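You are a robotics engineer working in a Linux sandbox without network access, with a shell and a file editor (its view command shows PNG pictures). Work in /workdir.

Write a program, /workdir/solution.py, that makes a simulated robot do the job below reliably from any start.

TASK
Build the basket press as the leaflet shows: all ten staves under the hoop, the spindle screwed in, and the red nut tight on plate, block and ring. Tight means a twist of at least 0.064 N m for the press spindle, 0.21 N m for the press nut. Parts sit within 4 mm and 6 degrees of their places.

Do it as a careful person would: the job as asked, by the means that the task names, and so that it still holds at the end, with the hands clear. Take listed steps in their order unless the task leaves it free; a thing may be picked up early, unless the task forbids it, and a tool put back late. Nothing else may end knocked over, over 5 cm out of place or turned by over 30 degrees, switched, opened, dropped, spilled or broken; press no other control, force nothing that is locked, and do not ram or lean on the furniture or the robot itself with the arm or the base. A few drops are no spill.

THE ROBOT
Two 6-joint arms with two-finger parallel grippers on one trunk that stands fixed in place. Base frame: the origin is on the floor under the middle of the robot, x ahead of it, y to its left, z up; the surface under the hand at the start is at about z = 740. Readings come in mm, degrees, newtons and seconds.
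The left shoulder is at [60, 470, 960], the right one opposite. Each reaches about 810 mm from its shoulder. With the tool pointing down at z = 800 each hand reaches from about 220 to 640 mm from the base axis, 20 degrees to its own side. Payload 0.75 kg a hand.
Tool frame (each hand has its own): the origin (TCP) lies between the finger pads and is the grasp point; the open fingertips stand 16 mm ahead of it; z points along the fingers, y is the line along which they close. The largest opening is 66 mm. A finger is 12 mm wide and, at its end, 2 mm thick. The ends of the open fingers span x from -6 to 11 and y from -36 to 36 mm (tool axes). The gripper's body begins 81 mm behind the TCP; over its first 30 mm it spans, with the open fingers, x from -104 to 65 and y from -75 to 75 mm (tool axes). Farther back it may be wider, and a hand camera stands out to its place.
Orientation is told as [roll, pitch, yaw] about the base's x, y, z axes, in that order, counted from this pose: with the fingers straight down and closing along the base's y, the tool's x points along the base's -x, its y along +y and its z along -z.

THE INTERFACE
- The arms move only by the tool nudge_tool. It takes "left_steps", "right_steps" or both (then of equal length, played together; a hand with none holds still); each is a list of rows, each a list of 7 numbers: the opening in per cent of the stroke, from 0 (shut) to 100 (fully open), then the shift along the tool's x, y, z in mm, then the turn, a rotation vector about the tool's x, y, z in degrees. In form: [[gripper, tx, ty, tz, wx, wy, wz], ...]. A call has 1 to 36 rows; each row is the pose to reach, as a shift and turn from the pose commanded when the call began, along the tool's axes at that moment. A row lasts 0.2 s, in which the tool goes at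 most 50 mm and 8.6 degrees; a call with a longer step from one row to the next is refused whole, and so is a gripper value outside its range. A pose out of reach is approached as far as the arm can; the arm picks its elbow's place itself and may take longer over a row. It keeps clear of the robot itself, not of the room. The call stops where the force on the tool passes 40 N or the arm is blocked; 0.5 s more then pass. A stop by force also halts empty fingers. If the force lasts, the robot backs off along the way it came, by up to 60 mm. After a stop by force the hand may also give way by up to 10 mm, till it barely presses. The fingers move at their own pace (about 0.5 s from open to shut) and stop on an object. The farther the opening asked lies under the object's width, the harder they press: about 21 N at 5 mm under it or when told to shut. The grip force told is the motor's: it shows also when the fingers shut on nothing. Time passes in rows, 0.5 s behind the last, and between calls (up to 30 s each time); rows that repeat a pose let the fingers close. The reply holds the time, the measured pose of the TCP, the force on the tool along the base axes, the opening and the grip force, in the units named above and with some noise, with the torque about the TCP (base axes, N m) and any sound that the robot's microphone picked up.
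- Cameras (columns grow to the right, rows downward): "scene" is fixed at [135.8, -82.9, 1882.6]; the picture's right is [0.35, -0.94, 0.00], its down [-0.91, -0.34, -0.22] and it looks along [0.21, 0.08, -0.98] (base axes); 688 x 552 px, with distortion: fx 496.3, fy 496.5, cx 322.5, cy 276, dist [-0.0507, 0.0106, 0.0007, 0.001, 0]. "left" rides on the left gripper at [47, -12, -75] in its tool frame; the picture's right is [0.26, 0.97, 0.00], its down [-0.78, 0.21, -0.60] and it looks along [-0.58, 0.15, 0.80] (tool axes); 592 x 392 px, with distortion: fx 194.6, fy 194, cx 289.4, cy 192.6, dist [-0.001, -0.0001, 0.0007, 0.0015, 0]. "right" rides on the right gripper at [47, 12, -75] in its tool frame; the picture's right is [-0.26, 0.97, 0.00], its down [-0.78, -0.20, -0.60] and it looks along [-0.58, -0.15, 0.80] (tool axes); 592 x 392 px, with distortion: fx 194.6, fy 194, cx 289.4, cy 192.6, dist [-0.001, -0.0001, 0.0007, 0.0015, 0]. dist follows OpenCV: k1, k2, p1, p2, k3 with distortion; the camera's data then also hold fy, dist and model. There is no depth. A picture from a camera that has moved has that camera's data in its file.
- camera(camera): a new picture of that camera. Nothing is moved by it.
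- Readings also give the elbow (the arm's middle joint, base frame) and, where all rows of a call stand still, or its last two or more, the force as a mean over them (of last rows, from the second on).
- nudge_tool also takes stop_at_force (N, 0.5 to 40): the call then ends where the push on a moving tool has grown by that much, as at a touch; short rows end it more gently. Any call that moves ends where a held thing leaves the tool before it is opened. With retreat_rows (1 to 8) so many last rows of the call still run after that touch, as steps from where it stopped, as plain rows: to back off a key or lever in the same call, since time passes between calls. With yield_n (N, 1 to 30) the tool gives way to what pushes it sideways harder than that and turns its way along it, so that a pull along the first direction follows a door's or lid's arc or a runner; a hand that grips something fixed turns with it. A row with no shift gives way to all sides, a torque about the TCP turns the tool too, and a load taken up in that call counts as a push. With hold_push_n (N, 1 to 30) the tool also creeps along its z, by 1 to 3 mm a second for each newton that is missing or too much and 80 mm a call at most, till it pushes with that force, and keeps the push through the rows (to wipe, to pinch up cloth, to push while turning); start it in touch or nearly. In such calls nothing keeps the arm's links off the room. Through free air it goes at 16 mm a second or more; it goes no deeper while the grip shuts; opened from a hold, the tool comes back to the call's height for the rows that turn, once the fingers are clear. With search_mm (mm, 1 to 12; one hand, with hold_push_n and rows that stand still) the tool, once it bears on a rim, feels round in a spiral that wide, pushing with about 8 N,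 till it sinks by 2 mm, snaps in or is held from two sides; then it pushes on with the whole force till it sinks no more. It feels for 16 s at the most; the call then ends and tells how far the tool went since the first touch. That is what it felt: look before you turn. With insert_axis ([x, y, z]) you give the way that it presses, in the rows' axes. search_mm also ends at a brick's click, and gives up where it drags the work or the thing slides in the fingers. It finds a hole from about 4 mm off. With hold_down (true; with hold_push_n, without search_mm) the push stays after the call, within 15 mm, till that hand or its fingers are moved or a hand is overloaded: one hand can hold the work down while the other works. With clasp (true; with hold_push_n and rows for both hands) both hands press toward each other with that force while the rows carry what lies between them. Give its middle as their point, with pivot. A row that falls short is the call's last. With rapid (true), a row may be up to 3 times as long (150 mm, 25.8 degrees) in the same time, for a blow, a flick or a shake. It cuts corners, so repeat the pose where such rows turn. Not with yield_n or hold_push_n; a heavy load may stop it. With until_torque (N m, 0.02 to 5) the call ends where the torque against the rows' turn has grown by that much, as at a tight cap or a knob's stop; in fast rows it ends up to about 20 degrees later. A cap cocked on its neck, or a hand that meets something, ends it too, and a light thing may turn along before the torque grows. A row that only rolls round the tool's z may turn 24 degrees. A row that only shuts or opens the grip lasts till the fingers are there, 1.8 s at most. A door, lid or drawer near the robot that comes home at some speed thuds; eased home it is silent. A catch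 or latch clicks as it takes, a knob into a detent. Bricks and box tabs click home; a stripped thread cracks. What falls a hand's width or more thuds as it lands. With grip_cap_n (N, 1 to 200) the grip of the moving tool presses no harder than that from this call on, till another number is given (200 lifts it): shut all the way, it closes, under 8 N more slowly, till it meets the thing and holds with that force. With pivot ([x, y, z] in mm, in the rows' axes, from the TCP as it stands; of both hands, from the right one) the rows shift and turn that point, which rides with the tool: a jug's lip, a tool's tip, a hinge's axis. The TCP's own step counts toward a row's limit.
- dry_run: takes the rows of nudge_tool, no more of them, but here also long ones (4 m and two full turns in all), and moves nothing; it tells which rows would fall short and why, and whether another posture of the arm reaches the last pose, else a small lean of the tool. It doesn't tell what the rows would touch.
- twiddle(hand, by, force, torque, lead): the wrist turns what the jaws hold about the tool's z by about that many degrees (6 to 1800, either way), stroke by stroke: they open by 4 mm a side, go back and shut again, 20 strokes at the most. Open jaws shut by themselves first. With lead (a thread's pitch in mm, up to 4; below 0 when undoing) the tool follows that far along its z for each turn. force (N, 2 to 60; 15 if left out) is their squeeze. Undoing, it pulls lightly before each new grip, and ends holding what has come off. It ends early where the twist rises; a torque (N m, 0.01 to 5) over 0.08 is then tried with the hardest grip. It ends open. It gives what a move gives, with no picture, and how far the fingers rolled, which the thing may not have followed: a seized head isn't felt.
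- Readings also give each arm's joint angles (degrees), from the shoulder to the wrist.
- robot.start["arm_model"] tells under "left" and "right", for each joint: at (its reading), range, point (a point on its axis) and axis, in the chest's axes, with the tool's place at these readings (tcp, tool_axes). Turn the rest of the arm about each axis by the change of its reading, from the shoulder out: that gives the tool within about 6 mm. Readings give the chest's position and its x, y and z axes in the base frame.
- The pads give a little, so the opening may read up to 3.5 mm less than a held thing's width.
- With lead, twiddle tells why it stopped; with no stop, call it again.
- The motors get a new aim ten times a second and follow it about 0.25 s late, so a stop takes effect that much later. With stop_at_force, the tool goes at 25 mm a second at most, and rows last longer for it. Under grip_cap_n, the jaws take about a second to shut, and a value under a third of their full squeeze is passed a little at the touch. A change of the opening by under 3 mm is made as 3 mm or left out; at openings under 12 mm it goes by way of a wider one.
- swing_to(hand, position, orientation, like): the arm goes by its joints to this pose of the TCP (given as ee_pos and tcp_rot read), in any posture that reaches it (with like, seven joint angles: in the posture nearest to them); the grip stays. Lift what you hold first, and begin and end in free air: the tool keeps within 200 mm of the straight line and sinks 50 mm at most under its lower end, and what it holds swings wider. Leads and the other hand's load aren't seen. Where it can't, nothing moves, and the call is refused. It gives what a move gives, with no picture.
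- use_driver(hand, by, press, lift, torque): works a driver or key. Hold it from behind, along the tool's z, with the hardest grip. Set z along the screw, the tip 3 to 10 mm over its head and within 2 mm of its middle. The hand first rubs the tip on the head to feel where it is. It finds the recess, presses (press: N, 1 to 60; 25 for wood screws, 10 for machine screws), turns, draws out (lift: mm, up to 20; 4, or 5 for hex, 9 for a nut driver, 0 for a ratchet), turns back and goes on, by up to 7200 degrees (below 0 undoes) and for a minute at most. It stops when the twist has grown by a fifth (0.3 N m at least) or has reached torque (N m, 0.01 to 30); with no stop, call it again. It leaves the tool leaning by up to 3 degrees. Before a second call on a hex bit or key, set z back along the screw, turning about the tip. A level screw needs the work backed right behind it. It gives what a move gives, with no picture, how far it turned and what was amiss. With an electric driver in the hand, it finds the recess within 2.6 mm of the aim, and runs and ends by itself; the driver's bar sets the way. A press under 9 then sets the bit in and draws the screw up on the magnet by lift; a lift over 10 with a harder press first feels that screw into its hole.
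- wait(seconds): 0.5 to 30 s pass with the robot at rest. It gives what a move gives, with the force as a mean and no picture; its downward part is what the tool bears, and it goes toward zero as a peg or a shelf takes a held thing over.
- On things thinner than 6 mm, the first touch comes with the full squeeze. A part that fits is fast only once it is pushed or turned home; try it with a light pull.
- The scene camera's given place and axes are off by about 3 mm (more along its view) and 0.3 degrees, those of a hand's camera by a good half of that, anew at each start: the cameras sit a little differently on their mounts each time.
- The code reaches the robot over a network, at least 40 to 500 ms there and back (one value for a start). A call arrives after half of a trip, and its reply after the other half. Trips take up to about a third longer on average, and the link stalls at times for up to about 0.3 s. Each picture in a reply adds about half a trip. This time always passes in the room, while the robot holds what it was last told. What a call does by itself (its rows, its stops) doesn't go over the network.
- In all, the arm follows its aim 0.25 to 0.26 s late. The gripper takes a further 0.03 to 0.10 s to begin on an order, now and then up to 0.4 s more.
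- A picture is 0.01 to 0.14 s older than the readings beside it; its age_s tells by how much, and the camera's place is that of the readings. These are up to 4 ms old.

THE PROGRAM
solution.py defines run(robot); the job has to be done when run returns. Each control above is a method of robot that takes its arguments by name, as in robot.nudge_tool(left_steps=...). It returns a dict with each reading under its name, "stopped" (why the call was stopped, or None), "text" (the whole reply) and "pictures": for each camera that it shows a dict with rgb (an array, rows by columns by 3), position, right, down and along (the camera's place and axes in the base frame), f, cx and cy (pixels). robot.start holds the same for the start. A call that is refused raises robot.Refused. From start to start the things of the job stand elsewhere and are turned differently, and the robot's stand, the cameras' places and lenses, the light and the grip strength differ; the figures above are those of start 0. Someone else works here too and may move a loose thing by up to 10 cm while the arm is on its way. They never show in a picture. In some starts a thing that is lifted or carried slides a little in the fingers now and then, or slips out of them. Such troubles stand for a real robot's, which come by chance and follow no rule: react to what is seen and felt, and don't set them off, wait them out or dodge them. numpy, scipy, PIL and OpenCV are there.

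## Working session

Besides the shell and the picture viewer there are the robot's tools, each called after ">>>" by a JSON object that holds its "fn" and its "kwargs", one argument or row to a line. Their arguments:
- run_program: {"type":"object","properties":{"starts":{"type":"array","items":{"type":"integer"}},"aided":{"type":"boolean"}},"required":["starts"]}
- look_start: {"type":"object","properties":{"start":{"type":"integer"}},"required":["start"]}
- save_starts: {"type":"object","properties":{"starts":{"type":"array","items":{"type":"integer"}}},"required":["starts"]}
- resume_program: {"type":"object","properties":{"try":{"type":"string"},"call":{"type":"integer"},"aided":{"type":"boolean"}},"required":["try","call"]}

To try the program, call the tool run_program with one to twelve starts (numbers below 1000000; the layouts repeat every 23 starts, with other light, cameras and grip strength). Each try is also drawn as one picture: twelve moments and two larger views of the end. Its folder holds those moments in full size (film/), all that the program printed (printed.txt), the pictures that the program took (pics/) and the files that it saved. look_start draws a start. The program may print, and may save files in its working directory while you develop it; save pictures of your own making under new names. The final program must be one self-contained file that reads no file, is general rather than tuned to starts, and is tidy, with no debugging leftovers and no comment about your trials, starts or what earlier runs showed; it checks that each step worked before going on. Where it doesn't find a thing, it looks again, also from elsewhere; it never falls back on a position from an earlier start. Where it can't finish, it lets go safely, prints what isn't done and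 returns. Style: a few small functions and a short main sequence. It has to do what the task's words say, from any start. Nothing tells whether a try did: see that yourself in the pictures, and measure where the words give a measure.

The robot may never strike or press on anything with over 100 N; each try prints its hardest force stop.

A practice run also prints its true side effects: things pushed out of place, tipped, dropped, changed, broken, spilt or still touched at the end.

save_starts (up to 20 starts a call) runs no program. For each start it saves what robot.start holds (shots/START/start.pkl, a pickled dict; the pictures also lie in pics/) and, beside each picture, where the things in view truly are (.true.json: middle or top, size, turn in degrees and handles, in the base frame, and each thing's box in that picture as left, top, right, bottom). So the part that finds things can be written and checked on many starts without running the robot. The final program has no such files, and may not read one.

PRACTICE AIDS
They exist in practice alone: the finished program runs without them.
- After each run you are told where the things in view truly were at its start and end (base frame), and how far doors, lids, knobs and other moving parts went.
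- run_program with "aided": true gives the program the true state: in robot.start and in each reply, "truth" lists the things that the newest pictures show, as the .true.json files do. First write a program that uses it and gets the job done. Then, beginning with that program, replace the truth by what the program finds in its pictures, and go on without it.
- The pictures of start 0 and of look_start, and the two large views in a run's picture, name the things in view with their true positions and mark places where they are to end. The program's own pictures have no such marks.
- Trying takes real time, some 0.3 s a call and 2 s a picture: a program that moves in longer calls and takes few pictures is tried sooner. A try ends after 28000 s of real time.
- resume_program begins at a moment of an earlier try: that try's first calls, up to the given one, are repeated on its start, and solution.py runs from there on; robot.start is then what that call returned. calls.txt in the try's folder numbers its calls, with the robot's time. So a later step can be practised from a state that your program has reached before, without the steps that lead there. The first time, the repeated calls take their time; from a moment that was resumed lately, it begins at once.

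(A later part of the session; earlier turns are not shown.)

```bash
cd /workdir; cat src/f_fallen.py src/f_survey.py
```

```text
# ---------------------------------------------------------------- finding a long part that has fallen

SCATTER = 230.                    # how far from the hand a part may come to rest


def edge_field(image):
    """The edges of an image as doubled directions: complex numbers of a size up to 1."""
    image = np.log(image.clip(0) + 12)
    slope = cv2.Sobel(image, -1, 1, 0) - 1j * cv2.Sobel(image, -1, 0, 1)
    return ((slope ** 2).sum(2) / ((abs(slope) ** 2).sum(2) + .25)).astype(np.complex64)


class Clue:
    """The sharp edges in a picture that none of the known things accounts for."""

    def __init__(self, view, things):
        self.view, self.eye, screens = view, view.eye(), view.occluders()
        if view.fit(things, commit=False):
            self.eye = view.last.eye
        field, known = edge_field(view.image + 40), np.zeros((*view.image.shape[:2], 2), np.float32)
        field = gaussian_filter(field, .6) - gaussian_filter(field, 2.5)
        for a, middle, b in np.vstack([view.visible(thing, self.eye, screens)[1] for thing in things]):
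            way = -2 * heading((b - a)[::-1])
            cv2.line(known, *np.rint([2 * a - middle, 2 * b - middle]).astype(int), (cos(way), sin(way)), 2)
        alike = (field * (known @ [1, 1j])).real.clip(0) / (abs(field) + 1e-6)
        self.field = np.pad((field * (1 - alike ** 2) / (gaussian_filter(abs(field), 5) + .06))[1:-1, 1:-1], 1)

    def support(self, points, directions):
        """How well it shows edges that pass these points in these directions; a mean over each row."""
        uv = self.view.project(points, self.eye)
        way = np.angle((self.view.project(points + directions, self.eye) - uv) @ [1j, 1])
        column, row = np.moveaxis(np.rint(uv).clip(0, np.array(self.field.shape[::-1]) - 1).astype(int), -1, 0)
        return (self.field[row, column] * np.exp(-2j * way)).real.clip(-1, 1).mean(-1)

    def lines(self, length, near):
        """For each straight edge in the picture, the places in space (pairs of ends) where it may lie."""
        heights = TABLE + np.array([h for h in product(np.arange(2, 175, 3.5), repeat=2) if min(h) < 80])
        for segment in cv2.createLineSegmentDetector(quant=1).detect(self.view.image[..., 1].astype(np.uint8))[0]:
            rays = self.view.rays(segment.reshape(2, 2)) @ self.eye[:3, :3].T
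            ends = self.eye[:3, 3] + rays * ((heights - self.eye[2, 3]) / np.minimum(rays[:, 2], -.01))[..., None]
            span = norm(ends[:, 1] - ends[:, 0], axis=1)
            ends = ends[(span > .3 * length) & (span < 1.1 * length) & (norm((ends.mean(1) - near)[:, :2], axis=1) < SCATTER)]
            if len(ends) and norm(segment[0, :2] - segment[0, 2:]) > 12 and line_support([self], ends[:1]) > .2:
                yield ends


def line_support(clues, ends):
    points = np.linspace(ends[:, 0], ends[:, 1], 11, axis=1)[:, 1:-1]
    return sum(clue.support(points, .01 * np.diff(ends, axis=1)) for clue in clues)


def rested(T, body):
    """The pose of a body's middle, set square and down on the table where it nearly is so."""
    up = T[2, :3] * (abs(T[2, :3]) > (.2, .2, .07))
    T = T @ twist(np.r_[0, 0, 0, np.cross(unit(up), T[2, :3])])
    floating = tf(T, body.cloud - body.middle)[:, 2].min() - TABLE
    return shifted(T, -floating * (floating < 4) * UP)


def toppled(cell, thing, views):
    """Poses of its middle in which a long part that is lost may lie, lean or stand, the likeliest first."""
    others, size, rng = [t for t in cell.landmarks() if t is not thing], thing.body.high - thing.body.low, np.random.default_rng(0)
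    clues, corners = [Clue(view, others) for view in views], np.array(list(product((-.5, .5), (-.5, .5), (0,)))) * size
    points = np.array([c + (0, 0, z * size[2]) for c in corners for z in np.linspace(-.44, .44, 7)]
                      + [(x, y, z) * size for x, y, z in product((-.25, .25), (-.5, .5), (-.48, .48))])
    directions = np.array([UP] * 28 + [(1, 0, 0)] * 8)

    def best(turns, middles, count):
        turned = turns.as_matrix().swapaxes(1, 2)
        placed = points @ turned + middles[:, None]
        up, floating = turned[..., 2], placed[..., 2].min(1) - TABLE
        unrest = .4 * abs(up[:, 0] * up[:, 1]) + .4 * np.minimum(abs(up[:, 2]), .1) + .01 * np.minimum(abs(floating), 4 - floating.clip(None, 0))
        merit = np.mean([clue.support(placed, directions @ turned) for clue in clues], axis=0) - unrest
        order = np.argsort(-merit)[:count]
        return merit[order], turns[order], middles[order]

    lines, found, solids = [], [], [(t.body, t.pose()) for t in others] + cell.fences
    for ends in (ends for clue in clues for ends in clue.lines(size[2], thing.lost_at)):
        merit = line_support(clues, ends) * norm(ends[:, 1] - ends[:, 0], axis=1) ** .5
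        lines += [(merit[i], ends[i]) for i in np.argsort(-merit)[:2]]
    for _, (a, b) in sorted(lines, key=lambda line: -line[0])[:200]:
        way = unit(b - a)
        rolls = Rotation.from_euler('zyz', [(r, np.arccos(way[2]), heading(way)) for r in evenly(24) for _ in range(4)])
        middles = np.tile([a + way * size[2] / 2, b - way * size[2] / 2], (48, 1))
        found.append(best(rolls, middles + rolls.apply(np.tile(corners[[0, 0, 1, 1]], (24, 1))), 1))
    tried = []
    for merit, turns, middles in sorted(found, key=lambda f: -f[0][0]):
        T = pose(turns[0].as_matrix(), middles[0]) @ pose(p=-thing.body.middle)
        if len(tried) < 40 and all(body.distance(tf(inv(at) @ T, thing.body.cloud), 1) > -6 for body, at in solids):
            for spread in (2, 1.5, 1, .7, .5):
                i, jolt = rng.integers(len(turns), size=150), spread * rng.normal(size=(150, 6)) * (1, 1, 3, .02, .02, .12)
                merit, turns, middles = best(turns[i] * Rotation.from_rotvec(jolt[:, 3:]), middles[i] + turns[i].apply(jolt[:, :3]), 5)
            tried.append((merit[0], pose(turns[0].as_matrix(), middles[0])))
    tried.sort(key=lambda trial: -trial[0])
    for i, (merit, T) in enumerate(tried):
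        if all(norm(T[:3, 3] - better[:3, 3]) > 6 for _, better in tried[:i]):
            thing.merit = merit  #dbg
            yield rested(T, thing.body)
# ---------------------------------------------------------------- finding things

MESH = 2.                         # mm per cell of the maps
BENCH = (130, 898), (-700, 596)
YAWS = {'base': range(-18, 18, 6), 'leaflet': range(-8, 9, 2), 'rack': range(0, 180, 3), 'nut': range(0, 180, 8),
        'holder': range(0, 90, 10)}
STATIONS = [[(350, 360, -5, -8), (450, 360, 22, -8), (450, 100, 22, -8), (350, 100, -5, -8)],     # x, y, tilt, azimuth
            [(300, 230, -15, -8), (540, 420, 45, 0), (540, 220, 45, -8), (480, 40, 38, -25)]]
UNSEEN = Body(box((200, 900), (-700, 900), (TABLE, 915))), np.eye(4)
NEXT_WORKPLACE = Body(box((150, 900), (440, 1200), (TABLE, 860)), box((150, 900), (700, 1200), (TABLE, 960)))


def plan_edges(parts):
    """The level edges that show from above, by height: places and doubled directions, as complex numbers."""
    eye, out = np.array([0, 0, 1e5]), {}
    lines = [tf(T, line) for body, T in parts for solid in body.solids for line in solid.edges(tf(inv(T), eye))]
    for a, b in (pair for line in lines for pair in pairwise(line) if abs(pair[0][2] - pair[1][2]) < .1):
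        n = int(norm(b - a) / MESH) + 1
        points = a + (np.arange(n)[:, None] + .5) / n * (b - a)
        hidden = np.any([s.hides(tf(inv(T), eye), tf(inv(T), points), -.6) for body, T in parts for s in body.solids], axis=0)
        for x, y, z in points[~hidden]:
            out.setdefault(round(z / 4) * 4, []).append((x + 1j * y, norm(b - a) / n * np.exp(2j * heading(b - a))))
    return {z: np.array(edges).T for z, edges in out.items()}


def edge_map(view, X, Y, z):
    """The picture's edges laid onto the plane at that height, as doubled directions."""
    uv = view.project(np.dstack([X, Y, np.full_like(X, TABLE + z)]), view.eye())
    return edge_field(view.sample(uv)) * view.inside(uv)


def match_map(edges, spectra, yaw, slack):
    """How well the edges, turned by yaw, match all pictures at each place, give or take slack."""
    total, stencils, size = sum(abs(d).sum() for _, d in edges.values()), {}, 2 * int(slack / MESH) + 1
    for z, (places, directions) in edges.items():
        stencil, at = np.zeros_like(spectra[0][z]), np.round(places * np.exp(1j * yaw) / MESH)
        np.add.at(stencil, (at.real.astype(int), at.imag.astype(int)), directions * np.exp(2j * yaw) / total)
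        stencils[z] = fft2(stencil).conj()
    matches = (ifft2(sum(spectrum[z] * stencils[z] for z in edges)).real.clip(0) for spectrum in spectra)
    return cv2.blur(sum(cv2.dilate(m, np.ones((size, size))) ** 2 for m in matches), (size // 2 | 1,) * 2)


def candidates(cell, thing, views, slack):
    """Places on the table where the thing may stand, the likeliest first."""
    kit = cell.kit(thing)
    edges = plan_edges([(thing.body, np.eye(4))] + [(t.body, t.local()) for t in kit[1:]])
    X, Y = np.meshgrid(*[np.arange(*span, MESH) for span in BENCH], indexing='ij')
    spectra = [{z: fft2(edge_map(view, X, Y, z)) for z in edges} for view in views]
    score, turned = np.zeros_like(X), np.zeros_like(X)
    for yaw in radians(YAWS.get(thing.kind, [0])):
        match = match_map(edges, spectra, yaw, slack)
        turned[match > score], score = yaw, np.maximum(score, match)
    ground = np.c_[X.ravel(), Y.ravel(), np.full(X.size, TABLE + 3)]
    for other in (t for t in cell.things if t not in kit and t.parent is None):
        points = tf(inv(other.pose()), ground)
        score[np.min([s.distance(points) for s in other.body.solids], axis=0).reshape(X.shape) < 8] = 0
    while score.max() > 0:
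        best = np.unravel_index(score.argmax(), score.shape)
        yield flat(X[best], Y[best], TABLE, turned[best])
        score[np.hypot(X - X[best], Y - Y[best]) < 25] = 0


def find(cell, thing, views):
    """Looks for a thing that stands on the table. Returns whether it is there."""
    belief, slack, trials = cell.belief, 24 if thing.kind == 'base' else 8, []
    sigma = (slack * .7, 25 if thing.kind == 'leaflet' else slack * .7, .2, .1, .1, 4)
    x, P = belief.x, belief.P
    for T in islice(candidates(cell, thing, views, slack), 4):
        belief.x, belief.P = x, P
        thing.put(T, sigma)
        trials.append((fit_all(views, cell.kit(thing), .55), T, belief.x, belief.P))
        if trials[-1][0] > .8:
            break
    say('  find', thing.kind, [(round(float(t[0]), 2), t[1][:2, 3].tolist()) for t in trials])  #dbg
    for share, T, *state in sorted(trials, key=lambda trial: -trial[0])[:2]:
        thing.put(T, sigma)
        belief.x, belief.P = state
        if thing.kind == 'leaflet' and share > .3:      # an obstacle only: its shape is too rough to learn from
            T, belief.x, belief.P = thing.pose(), x, P
            thing.put(T, ON_TABLE)
            return True
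        if share > .6 or share > .3 and refit(inspect(cell, cell.kit(thing)), cell.kit(thing), [thing]) > .5:
            return True
    belief.x, belief.P = x, P
    thing.put(NOWHERE, sigma)
    return False


def scan(cell, stations):
    """Pictures of the table: one from above with the arms out of the way, and one from each hand at each station."""
    for arm in sorted(cell.arms, key=lambda arm: -abs(arm.link.pose()[1, 3])):
        park(cell, arm)
    views = [cell.view()]
    for arm in (arm for arm in cell.arms if not arm.held):
        side = np.sign(SHOULDER[arm.side][1])
        for x, y, tilt, azimuth in stations:
            q = arm.link.solve(pose(leaning(side * radians(azimuth), radians(tilt)), (x, side * y, 985)))
            if q is not None:
                travel(cell, arm, q)
                views.append(cell.view(arm))
        park(cell, arm)
    return views


def look_around(cell, target):
    """Pictures of a place from directions that lie far apart, never twice the same."""
    for arm in cell.arms:
        park(cell, arm)
    views, target = [cell.view()], target + cell.rng.normal(size=3) * 10
    for arm, count in zip(sorted(cell.arms, key=lambda arm: -norm(target - SHOULDER[arm.side])), (4, 7)):
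        def novelty(q):
            ray = unit(tf(arm.link.pose(q), arm.mount[:3, 3]) - target)
            return min(norm(ray - unit(view.eye()[:3, 3] - target)) for view in views) + ray[2] / 2 + cell.rng.random() / 10

        postures = list(viewpoints(Space(cell, arm), target, (260, 340)))
        while postures and len(views) < count:
            postures.sort(key=novelty)
            travel(cell, arm, postures.pop())
            views.append(cell.view(arm))
            refit(views[-1:], cell.landmarks(), [arm.link])
        park(cell, arm)
    return views


def survey(cell, things):
    """Finds these things, wherever they stand. Till then the arms keep above all that may be on the table."""
    views = []
    cell.fences.append(UNSEEN)
    try:
        for stations in STATIONS:
            views += scan(cell, stations)
            things = [thing for thing in things if not find(cell, thing, views)]
            if not things:
                return
    finally:
        cell.fences.pop()
    raise Trouble('not found: ' + ', '.join(thing.kind for thing in things))


def calibrate(cell, arm):
    """Looks at the base from those postures in which the hand's place is least sure."""
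    postures = list(viewpoints(Space(cell, arm), cell.the('base').pose()[:3, 3], [330], (0, 60, -60, 120, -120)))
    for _ in range(4):
        say('  doubt', np.percentile([arm.link.doubt(q) for q in postures], [0, 50, 100]), len(postures))  #dbg
        postures.sort(key=arm.link.doubt)
        travel(cell, arm, postures.pop())
        before = arm.link.pose()  #dbg
        refit([cell.view(arm)], cell.landmarks(), [arm.link])
        say('  calibrated', np.degrees(arm.q), err(arm.link.pose(), before))  #dbg
    park(cell, arm)


def find_parts(cell):
    survey(cell, [thing for thing in cell.things if thing.parent is None])
    base = cell.the('base')
    cell.fences = [(NEXT_WORKPLACE, flat(0, base.pose()[1, 3], 0)), (leaflet_body(900), cell.the('leaflet').pose())]
    for arm in cell.arms:
        calibrate(cell, arm)
```

```bash
cd /workdir; cat src/g_handle.py src/g_install.py
```

```text
# ---------------------------------------------------------------- picking and placing

SEEN = .45                        # the share of a thing's edges that proves it to be there
RIM = circle_points(12, 0, 6)
OFFER = Seat(None, flat(380, 0, 840), {radians(a): 0 for a in (-90, -75, 75, 90)}, 0, (0,))      # held out in the air
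OFFSETS = np.array([(0, 0), (0, 0), (1.5, 0), (-.8, 1.3), (-.8, -1.3)])


def shows(views, things):
    """How many pieces of the things' edges lie in these pictures."""
    return sum(len(view.edgelets(things)[0]) for view in views) if things else 0


def sight(cell, eyes, anchor, without=None):
    """New pictures, fitted to the anchor and its parts, and to all else if little of that shows.

    Returns them and the share of the edges found.
    """
    views, loose = [cell.view(eye) for eye in eyes], [eye.link for eye in eyes]
    kit = [t for t in cell.kit(anchor) if t is not without] if anchor else []
    others, count = [t for t in cell.landmarks() if t not in kit and t is not without], shows(views, kit)
    if count < 60 + 40 * (kit[:1] != [cell.the('base')]) and shows(views, others) > 30:
        refit(views, others, loose)
    if not kit or anchor.kind == 'base' and count < 25:
        return views, 1
    return views, refit(views, kit, loose + [anchor] * (anchor.kind != 'base'))


def watch(cell, arm, eyes, anchor=None):
    """Finds out anew how the held part lies in the fingers and over the anchor."""
    thing, (views, share) = arm.held, sight(cell, eyes, anchor)
    if share < SEEN:
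        raise Trouble(f'the place for the {thing.kind} is not where it was')
    shiny = thing.kind == 'spindle'               # the near camera cannot tell the distance of shiny steel
    first, second = (views[1:], []) if shiny else (views[:1], views[1:])
    thing.loosen(.3 * shiny)
    if first and refit(first, [thing], [thing]) < SEEN and shows(first, [thing]) >= 25 * shiny:
        swings = [thing.pivot @ pose(rot(1, radians(a))) @ inv(thing.pivot) @ thing.local() for a in (0, 20, -20, 40, -40)]
        if guess(first, thing, [(T, np.multiply(IN_HAND, 7), arm.link, thing.pivot) for T in swings]) < SEEN - .1:
            raise Trouble(f'the {thing.kind} has shifted in the fingers')
    if second:
        thing.loosen(1)
        refit(second, [thing], [])


def turned(A, B):
    return norm(rotvec(A[:3, :3].T @ B[:3, :3]))


def reach_for(cell, arm, thing, tool, opening):
    """Sets the open fingers at the pose tool in the thing's frame, looking on the way that it is still there."""
    if not cell.other(arm).held:
        park(cell, cell.other(arm))
    leave(cell, arm)
    arm.grip(opening)
    back, space = approach(cell, arm, thing.pose() @ tool, 45), Space(cell, arm)
    postures = {length: arm.link.solve(shifted(thing.pose() @ tool, length * back)) for length in range(8, 45, 4)}
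    back *= next((length for length, q in postures.items() if q is not None and space.gap(q, opening) > 6.5), 45)
    for look in range(3):
        if sight(cell, [arm], thing.parent if isinstance(thing.parent, Thing) else thing)[1] < SEEN:
            raise Trouble(f'the {thing.kind} is not where it was')
        if not look or turned(arm.link.pose(), thing.pose() @ tool) > radians(2.5) and look < 2:
            arm.line(shifted(thing.pose() @ tool, back))
        else:
            break
    for share in (1, .5, 0):
        arm.settle(np.zeros(3), (thing.pose() @ tool)[:3, 3] + share * back, 1.3 if share else .8)


def close_on(arm, grip, name):
    arm.grip(0)
    if abs(arm.width - grip.width + 1) > 3.5:
        raise Trouble(f'the fingers missed the {name}')


def pick(cell, arm, grip, thing, tool):
    """Takes the thing from where it stands, or from the other hand, with the tool at that pose in its frame."""
    other, support, doubt = cell.other(arm), thing.parent, 1 if thing.upright() else 3
    reach_for(cell, arm, thing, tool, grip.spread)
    miss = inv(arm.link.pose()) @ thing.pose() @ tool
    close_on(arm, grip, thing.kind)
    say('  gripped', arm.width, 'miss', miss[:3, 3], np.degrees(rotvec(miss[:3, :3])))  #dbg
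    squared = twist([miss[0, 3], 0, miss[2, 3], 0, rotvec(miss[:3, :3])[1], 0])
    thing.put(squared @ inv(grip.tool), np.multiply(IN_HAND, doubt), arm.link, pose(p=(3, 0, 8)))
    arm.held, thing.grip = thing, grip
    if other.held:
        other.held = None
        other.grip(grip.spread + 10)
        park(cell, other)
    elif support and support.kind != 'base':
        support.loosen(.3)
    arm.settle(np.zeros(3), arm.link.pose()[:3, 3] + (thing.depth + 10) * UP, 3)
    thing.depth = 0
    leave(cell, arm)
    refit([cell.view(arm)], [thing], [thing])
    say('  in hand', err(thing.local() @ grip.tool, np.eye(4)), truth(cell, thing))  #dbg


def align(cell, arm, seat, angle, offset, eyes):
    """Brings the held part square over the seat, its foot a little above the mouth."""
    thing = arm.held
    for look in range(5):
        if not look or turned(thing.pose(), seat.pose(0, angle)) > radians(2) and look < 3:
            arm.line(seat.pose(seat.mouth + 7, angle) @ inv(thing.local()))
        watch(cell, arm, eyes, seat.parent)
        goal = tf(seat.pose(seat.mouth + 5), (*offset, 0))
        miss = norm((goal - thing.pose()[:3, 3]) * [1, 1, .3])
        say('  align', err(thing.pose(), seat.pose(seat.mouth + 5, angle)), truth(cell, thing))  #dbg
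        arm.settle(thing.local()[:3, 3], goal)
        if miss < 2.5 and (look > 1 or turned(thing.pose(), seat.pose(0, angle)) < radians(2)):
            return


def descend(arm, goal, mouth):
    """Lowers the held part's foot to the goal, or till it bears on something. Returns the way asked for in vain."""
    foot, owed, sunk = arm.held.local()[:3, 3], 0., 0.
    at = tf(arm.link.pose(), foot)
    while owed < (9 if sunk < 2 else 20) and at[2] > goal[2] + .5 and arm.force[2] < 20:
        across = (goal - at)[:2] * (at[2] > mouth + 1 + min(owed, 2))
        step = min(at[2] - goal[2] + 1, 1 if norm(across) > 1.2 else 5 if at[2] > mouth - 12 else 12)
        arm.slide(at, np.r_[across, -step])
        before, at = at, tf(arm.link.pose(), foot)
        sunk = before[2] - at[2]
        owed = max(owed * (sunk < max(.6 * step, 2)) + step - sunk, 0)
        say('  down', at - goal, '%.1f' % owed, arm.force)  #dbg
    return owed


def wiggle(arm, seat, angle, drop):
    """Rocks a part that sticks on its way in. Returns the way asked for in vain, downward."""
    thing, height = arm.held, seat.height(arm.held)
    aim = max(height - 10, drop - 2)
    poses = [seat.pose(aim, angle + radians(a)) for a in (0, 1.5, 3, 1, -1, -3, -1, 1, 2, 0, 0)]
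    if thing.kind == 'hoop' and height > seat.mouth - 4:      # circling catches the staves that lean outward
        poses = [shifted(poses[0], by) for by in circle_points(4, 0, 16)] + poses[-2:]
    arm.trace([T @ inv(thing.local()) for T in poses])
    say('  wiggled', err(arm.held.pose(), seat.pose(0, angle)), arm.force, truth(arm.cell, thing))  #dbg
    return max(seat.height(thing) - aim, 0)


def push_in(cell, arm, seat, angle, drop, offset, eyes):
    """Works the held part down for as long as it goes. Returns whether it is far enough in to be let go."""
    thing = arm.held
    for _ in range(8):
        owed = descend(arm, tf(seat.pose(drop), (*offset, -2 * (drop == 0))), seat.pose(seat.mouth)[2, 3])
        height = seat.height(thing)
        if height > drop + 4:
            owed = wiggle(arm, seat, angle, drop)
        if not drop + 4 < seat.height(thing) < height - 5:
            break
    arm.link.loosen(3)
    watch(cell, arm, eyes, seat.parent)
    height = seat.height(thing)
    say('  height %.1f owed %.1f' % (height, owed), truth(cell, thing))  #dbg
    arm.shift(.7 * owed * UP)
    return height < max(drop + 3.5, min(seat.mouth - (5.5 if any(offset) else 8), drop + 25))


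def start_thread(cell, arm, seat, angle, drop, offset, eyes):
    """Turns the held part into its thread. Returns whether it then holds against a pull."""
    hand = inv(arm.held.local())
    descend(arm, tf(seat.pose(drop), (*offset, -2)), seat.pose(seat.mouth)[2, 3])
    arm.trace([seat.pose(-5, a) @ hand for a in np.linspace(angle, angle - seat.sweep, 10)[1:]])
    at = arm.link.pose()[:3, 3]
    arm.slide(at, 22 * UP)
    risen = arm.link.pose()[2, 3] - at[2]
    say('  pulled', arm.link.pose()[:3, 3] - at, arm.force, truth(arm.cell, arm.held))  #dbg
    if risen < 10:
        arm.shift(.7 * (risen - 22) * UP)
    return risen < 10


def lower(cell, arm, seat, angle, drop, eyes):
    """Lets the held part down into the seat, trying beside the first place if it won't go in."""
    thing = arm.held
    for offset in OFFSETS * (2 if thing.kind == 'hoop' else 1):
        align(cell, arm, seat, angle, offset, eyes)
        if (start_thread if seat.sweep else push_in)(cell, arm, seat, angle, drop, offset, eyes):
            return
        arm.slide(thing.pose()[:3, 3], max(seat.mouth + 7 - seat.height(thing), 0) * UP)
        thing.loosen(1)
    raise Trouble(f'the {thing.kind} does not go into its place')


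def confirm(cell, thing, seat, angle, eyes):
    """Makes sure in new pictures that the thing is down on the seat."""
    there, play = seat.local @ flat(0, 0, 0, angle), IN_SEAT[thing.kind] if seat.parent else ON_TABLE
    sigma = np.add(play, (0, 0, 0, 1.5 * (thing.kind == 'stave'), 0, 10 * (thing.kind == 'nut')))
    thing.put(there, sigma, seat.parent)
    views = sight(cell, eyes, seat.parent, thing)[0]
    share = guess(views, thing, [(there, sigma + (0, 0, z, 0, 0, 0), seat.parent) for z in (0, 6)], 1)
    share = share if share > SEEN else refit(views, [thing], [thing])
    say('  placed', err(thing.pose(), seat.pose(0, angle)), truth(cell, thing))  #dbg
    if share < SEEN or not seat.under(thing):
        raise Trouble(f'the {thing.kind} is not in its place')
    thing.put(shifted(thing.local(), (there - thing.local())[2, 3] * UP), play, seat.parent)


def best_end(cell, arm, seat, tool=None):
    """The best way to bring the held part to the seat, as it lies in the fingers now or with the tool as given."""
    grip = arm.held.grip._replace(tool=inv(arm.held.local()) if tool is None else tool)
    return roomiest(Space(cell, arm, loaded=False), grip, rated(arm, gives(seat, grip)), np.inf)


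def show(cell, arm):
    """Holds the part out in the open for the other hand's camera, which sees how it leans."""
    end = best_end(cell, arm, OFFER._replace(angles=evenly(24)))
    if end.poses:
        travel(cell, arm, arm.link.solve(end.poses[0]))
        arm.held.loosen(2)
        watch(cell, arm, [arm] + post(cell, cell.other(arm), [arm.held]))
        say('  shown', err(arm.held.local() @ arm.held.grip.tool, np.eye(4)), truth(cell, arm.held))  #dbg
        park(cell, cell.other(arm))


def place(cell, arm, seat, planned=None):
    """Puts the held part on the seat, lets go, and checks that it stands there."""
    thing, other, eyes = arm.held, cell.other(arm), [arm]
    planned = best_end(cell, arm, seat).choice or planned
    if planned is None:
        raise Trouble(f'no room to put the {thing.kind} down')
    angle, drop = planned

    def tool(height, turn=0.):
        return seat.pose(height, angle - turn) @ inv(thing.local())

    approach(cell, arm, tool(seat.mouth + HOVER), 12)
    views = sight(cell, eyes, seat.parent)[0]
    if refit(views, [thing], [thing] * (thing.kind != 'spindle')) < SEEN - .1 and thing.kind == 'spindle':
        raise Trouble('the spindle has shifted in the fingers')
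    if thing.kind != 'stave' or not views[0].in_sight(tf(seat.pose(seat.mouth), RIM), views[0].eye(), []).all():
        arm.line(tool(seat.mouth + HOVER))
        postures = [arm.link.solve(T) for T in (tool(drop), tool(drop, seat.sweep), tool(drop + 50, seat.sweep))]
        eyes += post(cell, other, [thing, seat.parent or thing], [arm.q] + [q for q in postures if q is not None])
    lower(cell, arm, seat, angle, drop, eyes)
    if thing.kind == 'hoop':
        arm.settle(thing.local()[:3, 3], seat.pose(seat.height(thing))[:3, 3])
    arm.grip(thing.grip.spread)
    arm.held, thing.depth = None, seat.mouth
    thing.put(seat.local @ flat(0, 0, 0, angle - seat.sweep), IN_SEAT[thing.kind], seat.parent)
    leave(cell, arm)
    for neighbour in cell.fitted:
        neighbour.loosen(1 if thing.kind == 'hoop' else .3)
    confirm(cell, thing, seat, angle - seat.sweep, eyes)
# ---------------------------------------------------------------- getting a part to its seat

class Ghost(namedtuple('Ghost', 'kind depth T')):
    """A part as it would stand somewhere."""

    def pose(self):
        return self.T


Work = namedtuple('Work', 'thing seat')


def pocket(cell, k):
    return Seat(cell.the('base'), POCKETS[k], evenly(2), 18, (0, 5, 9))


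def table_spots(cell, kind):
    spots = [flat(x, y, TABLE) for y in (0, 70, -70, 140, -140, 250, -250) for x in (360, 300, 420)]
    return [Seat(None, T, evenly(24), 0, (1,)) for T in spots
            if all(t.body.distance(tf(inv(t.pose()) @ T, BODIES[kind].cloud), 30) > 25 for t in cell.standing())]


def stopovers(cell, kind):
    """Free places where a part can stand for a while."""
    if kind == 'spindle':
        return [Seat(cell.the('holder'), flat(0, 0, 6), evenly(24), 34, (0, 8))]
    if kind == 'stave':
        seats = [Seat(cell.the('rack'), S, evenly(2), 18, (0, 5, 9)) for S in SLOTS]
        seats += [pocket(cell, k) for k in range(5 if len(cell.fitted) < 5 else 10)]
        staves = [t for t in cell.standing() if t.kind == kind]
        return [seat for seat in seats
                if all(t.body.distance(tf(inv(t.pose()) @ seat.pose(), t.body.cloud), 2) > 1 and not seat.under(t) for t in staves)]
    return table_spots(cell, kind)


def next_move(cell, things, seat):
    """A plan for one of the things, and where it ends: on the seat or, if that is too awkward, half way."""
    kind, arms = things[0].kind, [arm for arm in cell.arms if not arm.held]
    grips = GRIPS[kind] + FALLEN_GRIPS.get(kind, []) * (not all(thing.upright() for thing in things))
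    grips = [g._replace(cost=g.cost + 6 * sum(g.tool is failed.tool for failed in cell.failed_grips)) for g in grips]
    plan, end = choose(cell, things, seat, grips, arms), seat
    ideal = choose(cell, [], seat, GRIPS[kind], arms) if plan.cost > 12 else plan
    least = plan.cost - 10
    if len(arms) == 2 and ideal.cost < least:
        if kind == 'spindle' and things[0].upright():
            first = choose(cell, things, OFFER, PASSING_GRIPS, [cell.other(ideal.arm)])
            return (first, OFFER) if first.cost < least else (plan, seat)
        for stop in islice(stopovers(cell, kind), 12):
            second = choose(cell, [Ghost(kind, stop.mouth, stop.pose())], seat, GRIPS[kind], arms)
            first = choose(cell, things, stop, grips, arms) if second.cost < least else second
            if max(first.cost, second.cost) < least:
                plan, end, least = first, stop, max(first.cost, second.cost) - 2
    return plan, end


def plan_move(cell, things, seat):
    """As next_move; a part that has gone astray comes first if it can be got at."""
    astray = [t for t in things if t.parent in (None, cell.the('base'))]
    groups = (astray, 0), ([t for t in things if t not in astray], 25)
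    moves = [(*next_move(cell, group, seat), wait) for group, wait in groups if group]
    moves = [move for move in moves if move[0].arm]
    if not moves:
        cell.work = Work((astray or things)[0], seat)
        raise Trouble(f'neither hand can bring the {things[0].kind} to its place')
    return min(moves, key=lambda move: move[0].cost + move[2])[:2]


def install(cell, kind, seat):
    """Brings a part of that kind onto the seat, unless one stands there."""
    things = [t for t in cell.every(kind) if t not in cell.fitted]
    for _ in range(5):
        for thing in (t for t in things if t.parent is seat.parent and seat.under(t)):
            cell.fitted.append(thing)
            cell.work, cell.failed_grips = None, []
            return
        plan, end = plan_move(cell, things, seat)
        say('plan', kind, describe(plan), 'to', 'seat' if end is seat else end.pose()[:3, 3], now(cell))  #dbg
        (thing, tool), arm = plan.take.choice, plan.arm
        things, cell.work, unsure = [thing], Work(thing, end), kind == 'spindle' or not thing.upright()
        cell.failed_grips.append(plan.grip)
        pick(cell, arm, plan.grip, thing, tool)
        if end is OFFER:
            travel(cell, arm, arm.link.solve(plan.give.poses[0]))
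        else:
            if unsure:
                show(cell, arm)
            place(cell, arm, end, plan.give.choice)
        cell.failed_grips.pop()
    raise Trouble(f'the {kind} is not in its place')
```

```bash
cd /workdir; cat src/g_recover.py src/h_screw.py src/i_main.py
```

```text
# ---------------------------------------------------------------- after a mishap

def lose(thing):
    if thing.lost_at is None:
        thing.lost_at = np.r_[thing.middle()[:2], TABLE + 40]
    thing.put(NOWHERE, ON_TABLE)


def let_go(cell, arm):
    """Opens the fingers a little and draws them out. Where a part that they held has got to is not known."""
    if arm.held:
        lose(arm.held)
    arm.held = None
    if arm.opening == 0:
        arm.grip(arm.width + 10)
    leave(cell, arm)


def put_away(cell, arm):
    """Sets down what the hand holds in the easiest free place, or else by feel on the table."""
    thing = arm.held

    def effort(seat):
        return best_end(cell, arm, seat).cost + 10 * (seat.parent is cell.the('base'))

    with suppress(Trouble):
        show(cell, arm)
    for seat in sorted(stopovers(cell, thing.kind), key=effort)[:2]:
        with suppress(Trouble):
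            if arm.held and arm.width > EMPTY:
                place(cell, arm, seat)
    if arm.held and arm.width > EMPTY:
        ends = [best_end(cell, arm, seat, thing.grip.tool) for seat in table_spots(cell, thing.kind)]
        if not any(end.poses for end in ends):
            raise Trouble(f'no room to put the {thing.kind} down')
        low, high = min(ends, key=lambda end: end.cost).poses
        approach(cell, arm, high, 12)
        descend(arm, (low @ thing.local())[:3, 3] - 12 * UP, TABLE + 20)


def free_hands(cell):
    for arm in sorted(cell.arms, key=lambda arm: arm.held is not None):
        if arm.held and arm.width > EMPTY and (cell.work.seat is OFFER or not cell.work.seat.under(arm.held)):
            put_away(cell, arm)
        let_go(cell, arm)


def resting_places(cell, thing, seat, views):
    """Where a lost part may be, as arguments of put: in a seat close by, or, if it is long, anyhow."""
    for spot in [seat] + stopovers(cell, thing.kind):
        if spot.parent and norm((spot.pose()[:3, 3] - thing.lost_at)[:2]) < 60:
            for angle in radians(range(0, 180, 20 if thing.kind == 'nut' else 180)):
                thing.depth = spot.mouth
                yield spot.local @ flat(0, 0, 0, angle), np.multiply(IN_SEAT[thing.kind], (1, 1, 5, 3, 1, 20 if thing.kind == 'nut' else 1)), spot.parent
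    if thing.kind in FALLEN_GRIPS:
        thing.put(NOWHERE, ON_TABLE)
        for T, flip in product(islice(toppled(cell, thing, views), 6), (0, pi)[:1 + (thing.kind == 'spindle')]):
            yield T @ pose(rot(0, flip)) @ pose(p=-thing.body.middle), (2.5, 2.5, .5, .3, .3, 2), None, pose(p=T[:3, 3])


def search(cell, thing, seat):
    """Looks for a lost part around the place where it was last, and then around the likeliest place."""
    views, target = [], thing.lost_at
    for needed in (.68, .55) if thing.kind in FALLEN_GRIPS else (.55,):
        views += look_around(cell, target)
        share = guess(views, thing, resting_places(cell, thing, seat, views))
        say('  searched %.2f' % share, thing.parent and thing.parent.kind, thing.middle(), thing.pose()[2, :3], truth(cell, thing))  #dbg
        if share > needed:
            thing.lost_at, thing.depth = None, thing.depth if thing.parent else 0
            return
        target = thing.middle() if share > SEEN else target
        lose(thing)
    if thing.kind not in FALLEN_GRIPS:
        survey(cell, [thing])
        thing.lost_at, thing.depth = None, 0


def recover(cell):
    """Frees the hands, and makes sure where the part in work is and what it stands in."""
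    free_hands(cell)
    if cell.work:
        thing, seat = cell.work
        if thing.lost_at is None:
            stand = thing.parent or thing
            views = inspect(cell, [thing, stand])
            if stand.kind not in ('base', *FALLEN_GRIPS) and refit(views, cell.kit(stand), [stand]) < SEEN + .1:
                survey(cell, [stand])
            elif refit(views, [thing], [thing]) < SEEN + .1:
                lose(thing)
        if thing.lost_at is not None:
            search(cell, thing, seat)
        cell.work = None
# ---------------------------------------------------------------- screwing

PITCH = 2.
SPINDLE_TWIST = .064                                  # N m
NUT_PUSH = 10.                                        # N on a wing, which makes .38 N m
SPINDLE_HOME, NUT_HOME = FLOOR - 10, FLOOR + 120      # heights of their feet over the table when tight
NUT_PLAY = (.3, .3, 1, .2, .2, 12)                     # how well its place is known after a stroke
CRANK, WING = 38., 17.5                               # where a finger pushes on a wing: radius and height
FIRST, LAST = radians(275), radians(45)               # bearings between which a stroke on the nut runs


def axle_seat(cell, height, mouth=0, drops=(0,), sweep=0):
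    return Seat(cell.the('base'), flat(0, 0, FLOOR + height), evenly(24), mouth, drops, radians(sweep))


def height_of(cell, thing):
    return (inv(cell.the('base').pose()) @ thing.pose())[2, 3]


def widest_stroke(cell, spindle):
    """Hand, grip and directions of the fingers (falling) for the longest stroke on the spindle."""
    best = (-np.inf,)
    for arm in cell.arms:
        space, ahead = Space(cell, arm, [REST[cell.other(arm).side]]), heading(spindle.pose()[:3, 3] - SHOULDER[arm.side])
        for grip in GRIPS['spindle']:
            run = []
            for angle in ahead + radians(np.arange(90, -91, -5)):
                q = arm.link.solve(flat(*spindle.pose()[:3, 3], angle) @ grip.tool)
                run = run[-20:] + [angle] if strain(q) < 12 and space.gap(q, grip.spread, 6) > 5 else []
                if len(run) - grip.cost / 2 > best[0] and (
                        not run or space.way_out(flat(*spindle.pose()[:3, 3], run[len(run) // 2]) @ grip.tool, grip.spread, 45) is not None):
                    best = len(run) - grip.cost / 2, arm, grip, run
    if len(best[3]) < 7:
        raise Trouble('neither hand can turn the spindle')
    return best[1:]


def screw_spindle(cell, spindle):
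    """Turns the spindle stroke by stroke till it is down and the jaws slip on it."""
    arm, grip, angles = widest_stroke(cell, spindle)
    say('strokes', arm.side, len(angles) * 5 - 5, describe(Plan(0, arm, grip, None, None)), now(cell))  #dbg
    base, middle, due = cell.the('base'), angles[len(angles) // 2], (height_of(cell, spindle) - SPINDLE_HOME) / PITCH
    angles, twists = np.linspace(angles[0], angles[-1], len(angles) // 3 + 1), []

    def tool(angle):
        return flat(*spindle.pose()[:3, 3], angle) @ grip.tool

    def direction():
        return middle + (heading((arm.link.pose() @ inv(grip.tool))[:, 0]) - middle + pi) % (2 * pi) - pi

    reach_for(cell, arm, spindle, inv(spindle.pose()) @ tool(middle), grip.spread)
    while not twists or due > .5 or due > -1.7 and min(twists[-2:]) < np.median(twists) + SPINDLE_TWIST:
        arm.trace([tool(angle) for angle in angles[::-1] if angle > direction()] or [tool(angles[0])])
        arm.settle(np.zeros(3), tool(angles[0])[:3, 3], 2.5)
        close_on(arm, grip, 'spindle')
        first = direction()
        arm.trace([tool(angle) for angle in angles[1:]])
        due -= (first - direction()) / (2 * pi)
        spindle.put(flat(0, 0, SPINDLE_HOME + PITCH * max(due, 0)), IN_SEAT['spindle'], base)
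        twists.append(arm.torque[2])
        say('  stroke %.2f' % due, arm.width, arm.force, arm.torque, truth(cell, spindle))  #dbg
        arm.grip(grip.spread)
    arm.trace([tool(angle) for angle in angles[::-1] if angle < middle] + [tool(middle)])
    leave(cell, arm)
    confirm(cell, spindle, axle_seat(cell, SPINDLE_HOME - FLOOR), 0, [arm])


class Crank(namedtuple('Crank', 'arm ahead tilt')):
    """A way to push the nut's wings round with shut fingers. Bearings count from the direction ahead."""

    def tool(self, nut, bearing, lift=0.):
        azimuth = self.ahead + np.interp(bearing, (LAST, FIRST), radians([-22, 28]))
        at = nut.pose()[:3, 3] + rot(2, self.ahead + bearing) @ (CRANK, 0, lift)
        return pose(p=at) @ pinch(azimuth, self.tilt + self.tilt / 8 * cos(bearing), 0, WING)

    def bearing(self, nut):
        """Where the fingers cross the height of the wings."""
        tool = self.arm.link.pose()
        at = tf(tool @ inv(pinch(heading(tool[:, 2]), np.arccos(-tool[2, 2]), 0, WING)), np.zeros(3))
        return (heading(at - nut.pose()[:3, 3]) - self.ahead) % (2 * pi)


def best_crank(cell, nut):
    best, least = None, np.inf
    for arm in cell.arms:
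        space = Space(cell, arm, [REST[cell.other(arm).side]], [nut])
        for turn, tilt in product(range(-30, 31, 10), range(15, 66, 5)):
            crank = Crank(arm, heading(nut.pose()[:3, 3] - SHOULDER[arm.side]) + radians(turn), radians(tilt))
            postures = [arm.link.solve(crank.tool(nut, b, lift)) for b in np.linspace(LAST, FIRST, 9) for lift in (-12, 42)]
            cost = max(map(strain, postures)) + ((tilt - 25) / 8) ** 2
            if cost < least and min(space.gap(q, 0, 5) for q in postures[::2]) > 3:
                best, least = crank, cost
    if best is None:
        raise Trouble('neither hand can turn the nut')
    return best


def push_wing(crank, nut, bearings, drag):
    """Pushes on step by step, and straight ahead where the nut holds the fingers back. Returns whether it is tight.

    drag gathers, by bearing, the push that the joints' friction feigns while the nut turns freely.
    """
    arm, push = crank.arm, 0
    try:
        for bearing in bearings:
            arm.trace([crank.tool(nut, bearing + radians(a)) for a in (7.5, 0)])
            for _ in range(12):
                at = crank.bearing(nut)
                onward = -rot(2, crank.ahead + at)[:, 1]
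                if at < bearing + radians(10):
                    drag[bearing] = min(drag.get(bearing, np.inf), -arm.force @ onward)
                    break
                push = max(push, -arm.force @ onward - np.interp(at, *zip(*sorted(drag.items()))))
                say('  push %.0f lag %.0f %.1f net %.1f' % (np.degrees(bearing), np.degrees(at - bearing), -arm.force @ onward, push), truth(arm.cell, nut))  #dbg
                if push > NUT_PUSH:
                    return True
                if at < bearing + radians(20):
                    break
                arm.shift(7 * onward)
    except Trouble:
        if push < .75 * NUT_PUSH:
            raise
        return True
    return False


def screw_nut(cell, nut):
    """Pushes the nut's wings round, half a turn a stroke, till it is tight."""
    crank, base = best_crank(cell, nut), cell.the('base')
    arm, steps, drag = crank.arm, np.arange(LAST, FIRST, radians(15))[::-1], {0: 7., 2 * pi: 7.}
    say('crank', arm.side, np.degrees(crank[1:]), now(cell))  #dbg
    park(cell, cell.other(arm))
    leave(cell, arm)
    arm.grip(0)
    approach(cell, arm, crank.tool(nut, LAST, 42), 6)
    arm.line(crank.tool(nut, LAST, 42))
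    for _ in range(24):
        places = [(nut.local() @ flat(0, 0, 0, a), NUT_PLAY, base) for a in radians(range(0, 180, 20))]
        if guess(sight(cell, [arm], base, nut)[0], nut, places, .65) < SEEN:
            raise Trouble('the nut is not where it was')
        entry = FIRST - (FIRST - radians(40) + crank.ahead - heading(nut.pose()[:, 0])) % pi
        height, bearings = height_of(cell, nut) - NUT_HOME, steps[steps < entry - .05]
        say('  entry %.0f height %.1f' % (np.degrees(entry), height), truth(cell, nut))  #dbg
        arm.trace([crank.tool(nut, b, 42) for b in np.linspace(LAST, entry, 9)] + [crank.tool(nut, entry, h) for h in (28, 14, 0)])
        if height > 3.5:
            arm.trace([crank.tool(nut, b) for b in bearings[:-1]])
        tight = push_wing(crank, nut, bearings[-1:] if height > 3.5 else bearings, drag)
        finger = crank.bearing(nut)
        arm.trace([crank.tool(nut, min(finger + .25, FIRST), h) for h in (0, 14, 28, 42)])
        yaw = crank.ahead + finger - radians(18) - heading(base.pose()[:, 0])
        nut.put(flat(0, 0, NUT_HOME + max(height - PITCH / 2, 0), yaw), NUT_PLAY, base)
        if tight:
            break
    if not tight:
        raise Trouble('the nut is not tight')
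    confirm(cell, nut, axle_seat(cell, NUT_HOME - FLOOR), yaw, [arm])
# ---------------------------------------------------------------- the job

PATIENCE = 6                      # mishaps in a row after which a step is given up


def set_staves(cell, pockets):
    """Fills these pockets in the order that leaves most room for the last ones."""
    staves = [t for t in cell.every('stave') if t not in cell.fitted]
    order, left = [], [k for k in pockets if not any(map(pocket(cell, k).under, cell.fitted))]

    def cost_as_last(k):
        fences = cell.fences
        cell.fences = fences + [(BODIES['stave'], pocket(cell, j).pose()) for j in left if j != k]
        costs = [choose(cell, [], pocket(cell, k), GRIPS['stave'], [arm]).cost + 12 * far[arm] for arm in cell.arms]
        cell.fences = fences
        return min(costs)

    far = {arm: choose(cell, staves, None, GRIPS['stave'], [arm]).cost > 20 for arm in cell.arms}
    while left:
        order.insert(0, min(left, key=cost_as_last))
        left.remove(order[0])
    for k in order:
        say('POCKET', k, mark(cell))  #dbg
        install(cell, 'stave', pocket(cell, k))


def hoop_seat(cell):
    return Seat(cell.the('base'), flat(0, 0, FLOOR + 85, radians(-72)), evenly(10), 15, (2, 5, 8))


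def centre_hoop(cell):
    """The staves have play in their pockets; shifts the hoop to the middle if they lean."""
    hoop = cell.the('hoop')
    for _ in range(3):
        if norm(hoop.local()[:2, 3]) < 2.6:
            return
        _, arm, grip, take, _ = choose(cell, [hoop], None, GRIPS['hoop'], cell.arms)
        if arm is None:
            break
        reach_for(cell, arm, *take.choice, grip.spread)
        close_on(arm, grip, 'hoop')
        arm.settle(np.zeros(3), arm.link.pose()[:3, 3] + hoop_seat(cell).pose()[:3, 3] - hoop.pose()[:3, 3])
        arm.grip(grip.spread)
        leave(cell, arm)
        for thing in cell.fitted:
            thing.loosen(1)
        confirm(cell, hoop, hoop_seat(cell), 0, [arm] + post(cell, cell.other(arm), [hoop]))
    if norm(hoop.local()[:2, 3]) > 4:
        print('The hoop may sit too far off the middle.')


STEPS = {
    'finding the parts': find_parts,
    'the first five staves': lambda cell: set_staves(cell, range(5)),
    'the other five staves': lambda cell: set_staves(cell, range(5, 10)),
    'the hoop': lambda cell: install(cell, 'hoop', hoop_seat(cell)),
    'centring the hoop': centre_hoop,
    'starting the spindle': lambda cell: install(cell, 'spindle', axle_seat(cell, -1, 1, (0,), 70)),
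    'screwing the spindle in': lambda cell: screw_spindle(cell, cell.the('spindle')),
    'the plate': lambda cell: install(cell, 'plate', axle_seat(cell, 0, 136, (3, 12, 20, 28, 36))),
    'the block': lambda cell: install(cell, 'block', axle_seat(cell, 88, 48, (3, 10, 18))),
    'the ring': lambda cell: install(cell, 'ring', axle_seat(cell, 110, 26, (3, 8))),
    'starting the nut': lambda cell: install(cell, 'nut', axle_seat(cell, 132.5, 3.5, (0,), 45)),
    'tightening the nut': lambda cell: screw_nut(cell, cell.the('nut')),
}


def attempt(cell, step):
    """Does a step, going on with it after a mishap for as long as that gets anywhere. Returns whether it is done."""
    mishaps = []
    while mishaps.count(len(cell.fitted)) < PATIENCE:
        try:
            if not cell.__dict__.pop('mended', True): recover(cell)  #dbg
            if mishaps:
                recover(cell)
            STEPS[step](cell)
            return True
        except Trouble as trouble:
            print(f'Trouble with {step}: {trouble}.')
            say('TROUBLE', trouble, mark(cell))  #dbg
            mishaps.append(len(cell.fitted))
    return False


def stand_down(cell):
    """Sets down what is still held and takes the hands away."""
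    with suppress(Trouble):
        free_hands(cell)
    for arm in cell.arms:
        with suppress(Trouble):
            park(cell, arm)


def run(robot):
    cell, undone = Cell(robot), list(STEPS)
    cell, undone = resumed(cell, undone)  #dbg
    say('STEP', undone[0], mark(cell, undone))  #dbg
    while undone and attempt(cell, undone[0]):
        undone.pop(0)
        say('STEP', undone[:1], mark(cell, undone))  #dbg
    stand_down(cell)
    print('Not done: ' + ', '.join(undone) if undone else 'The press is built.')
```

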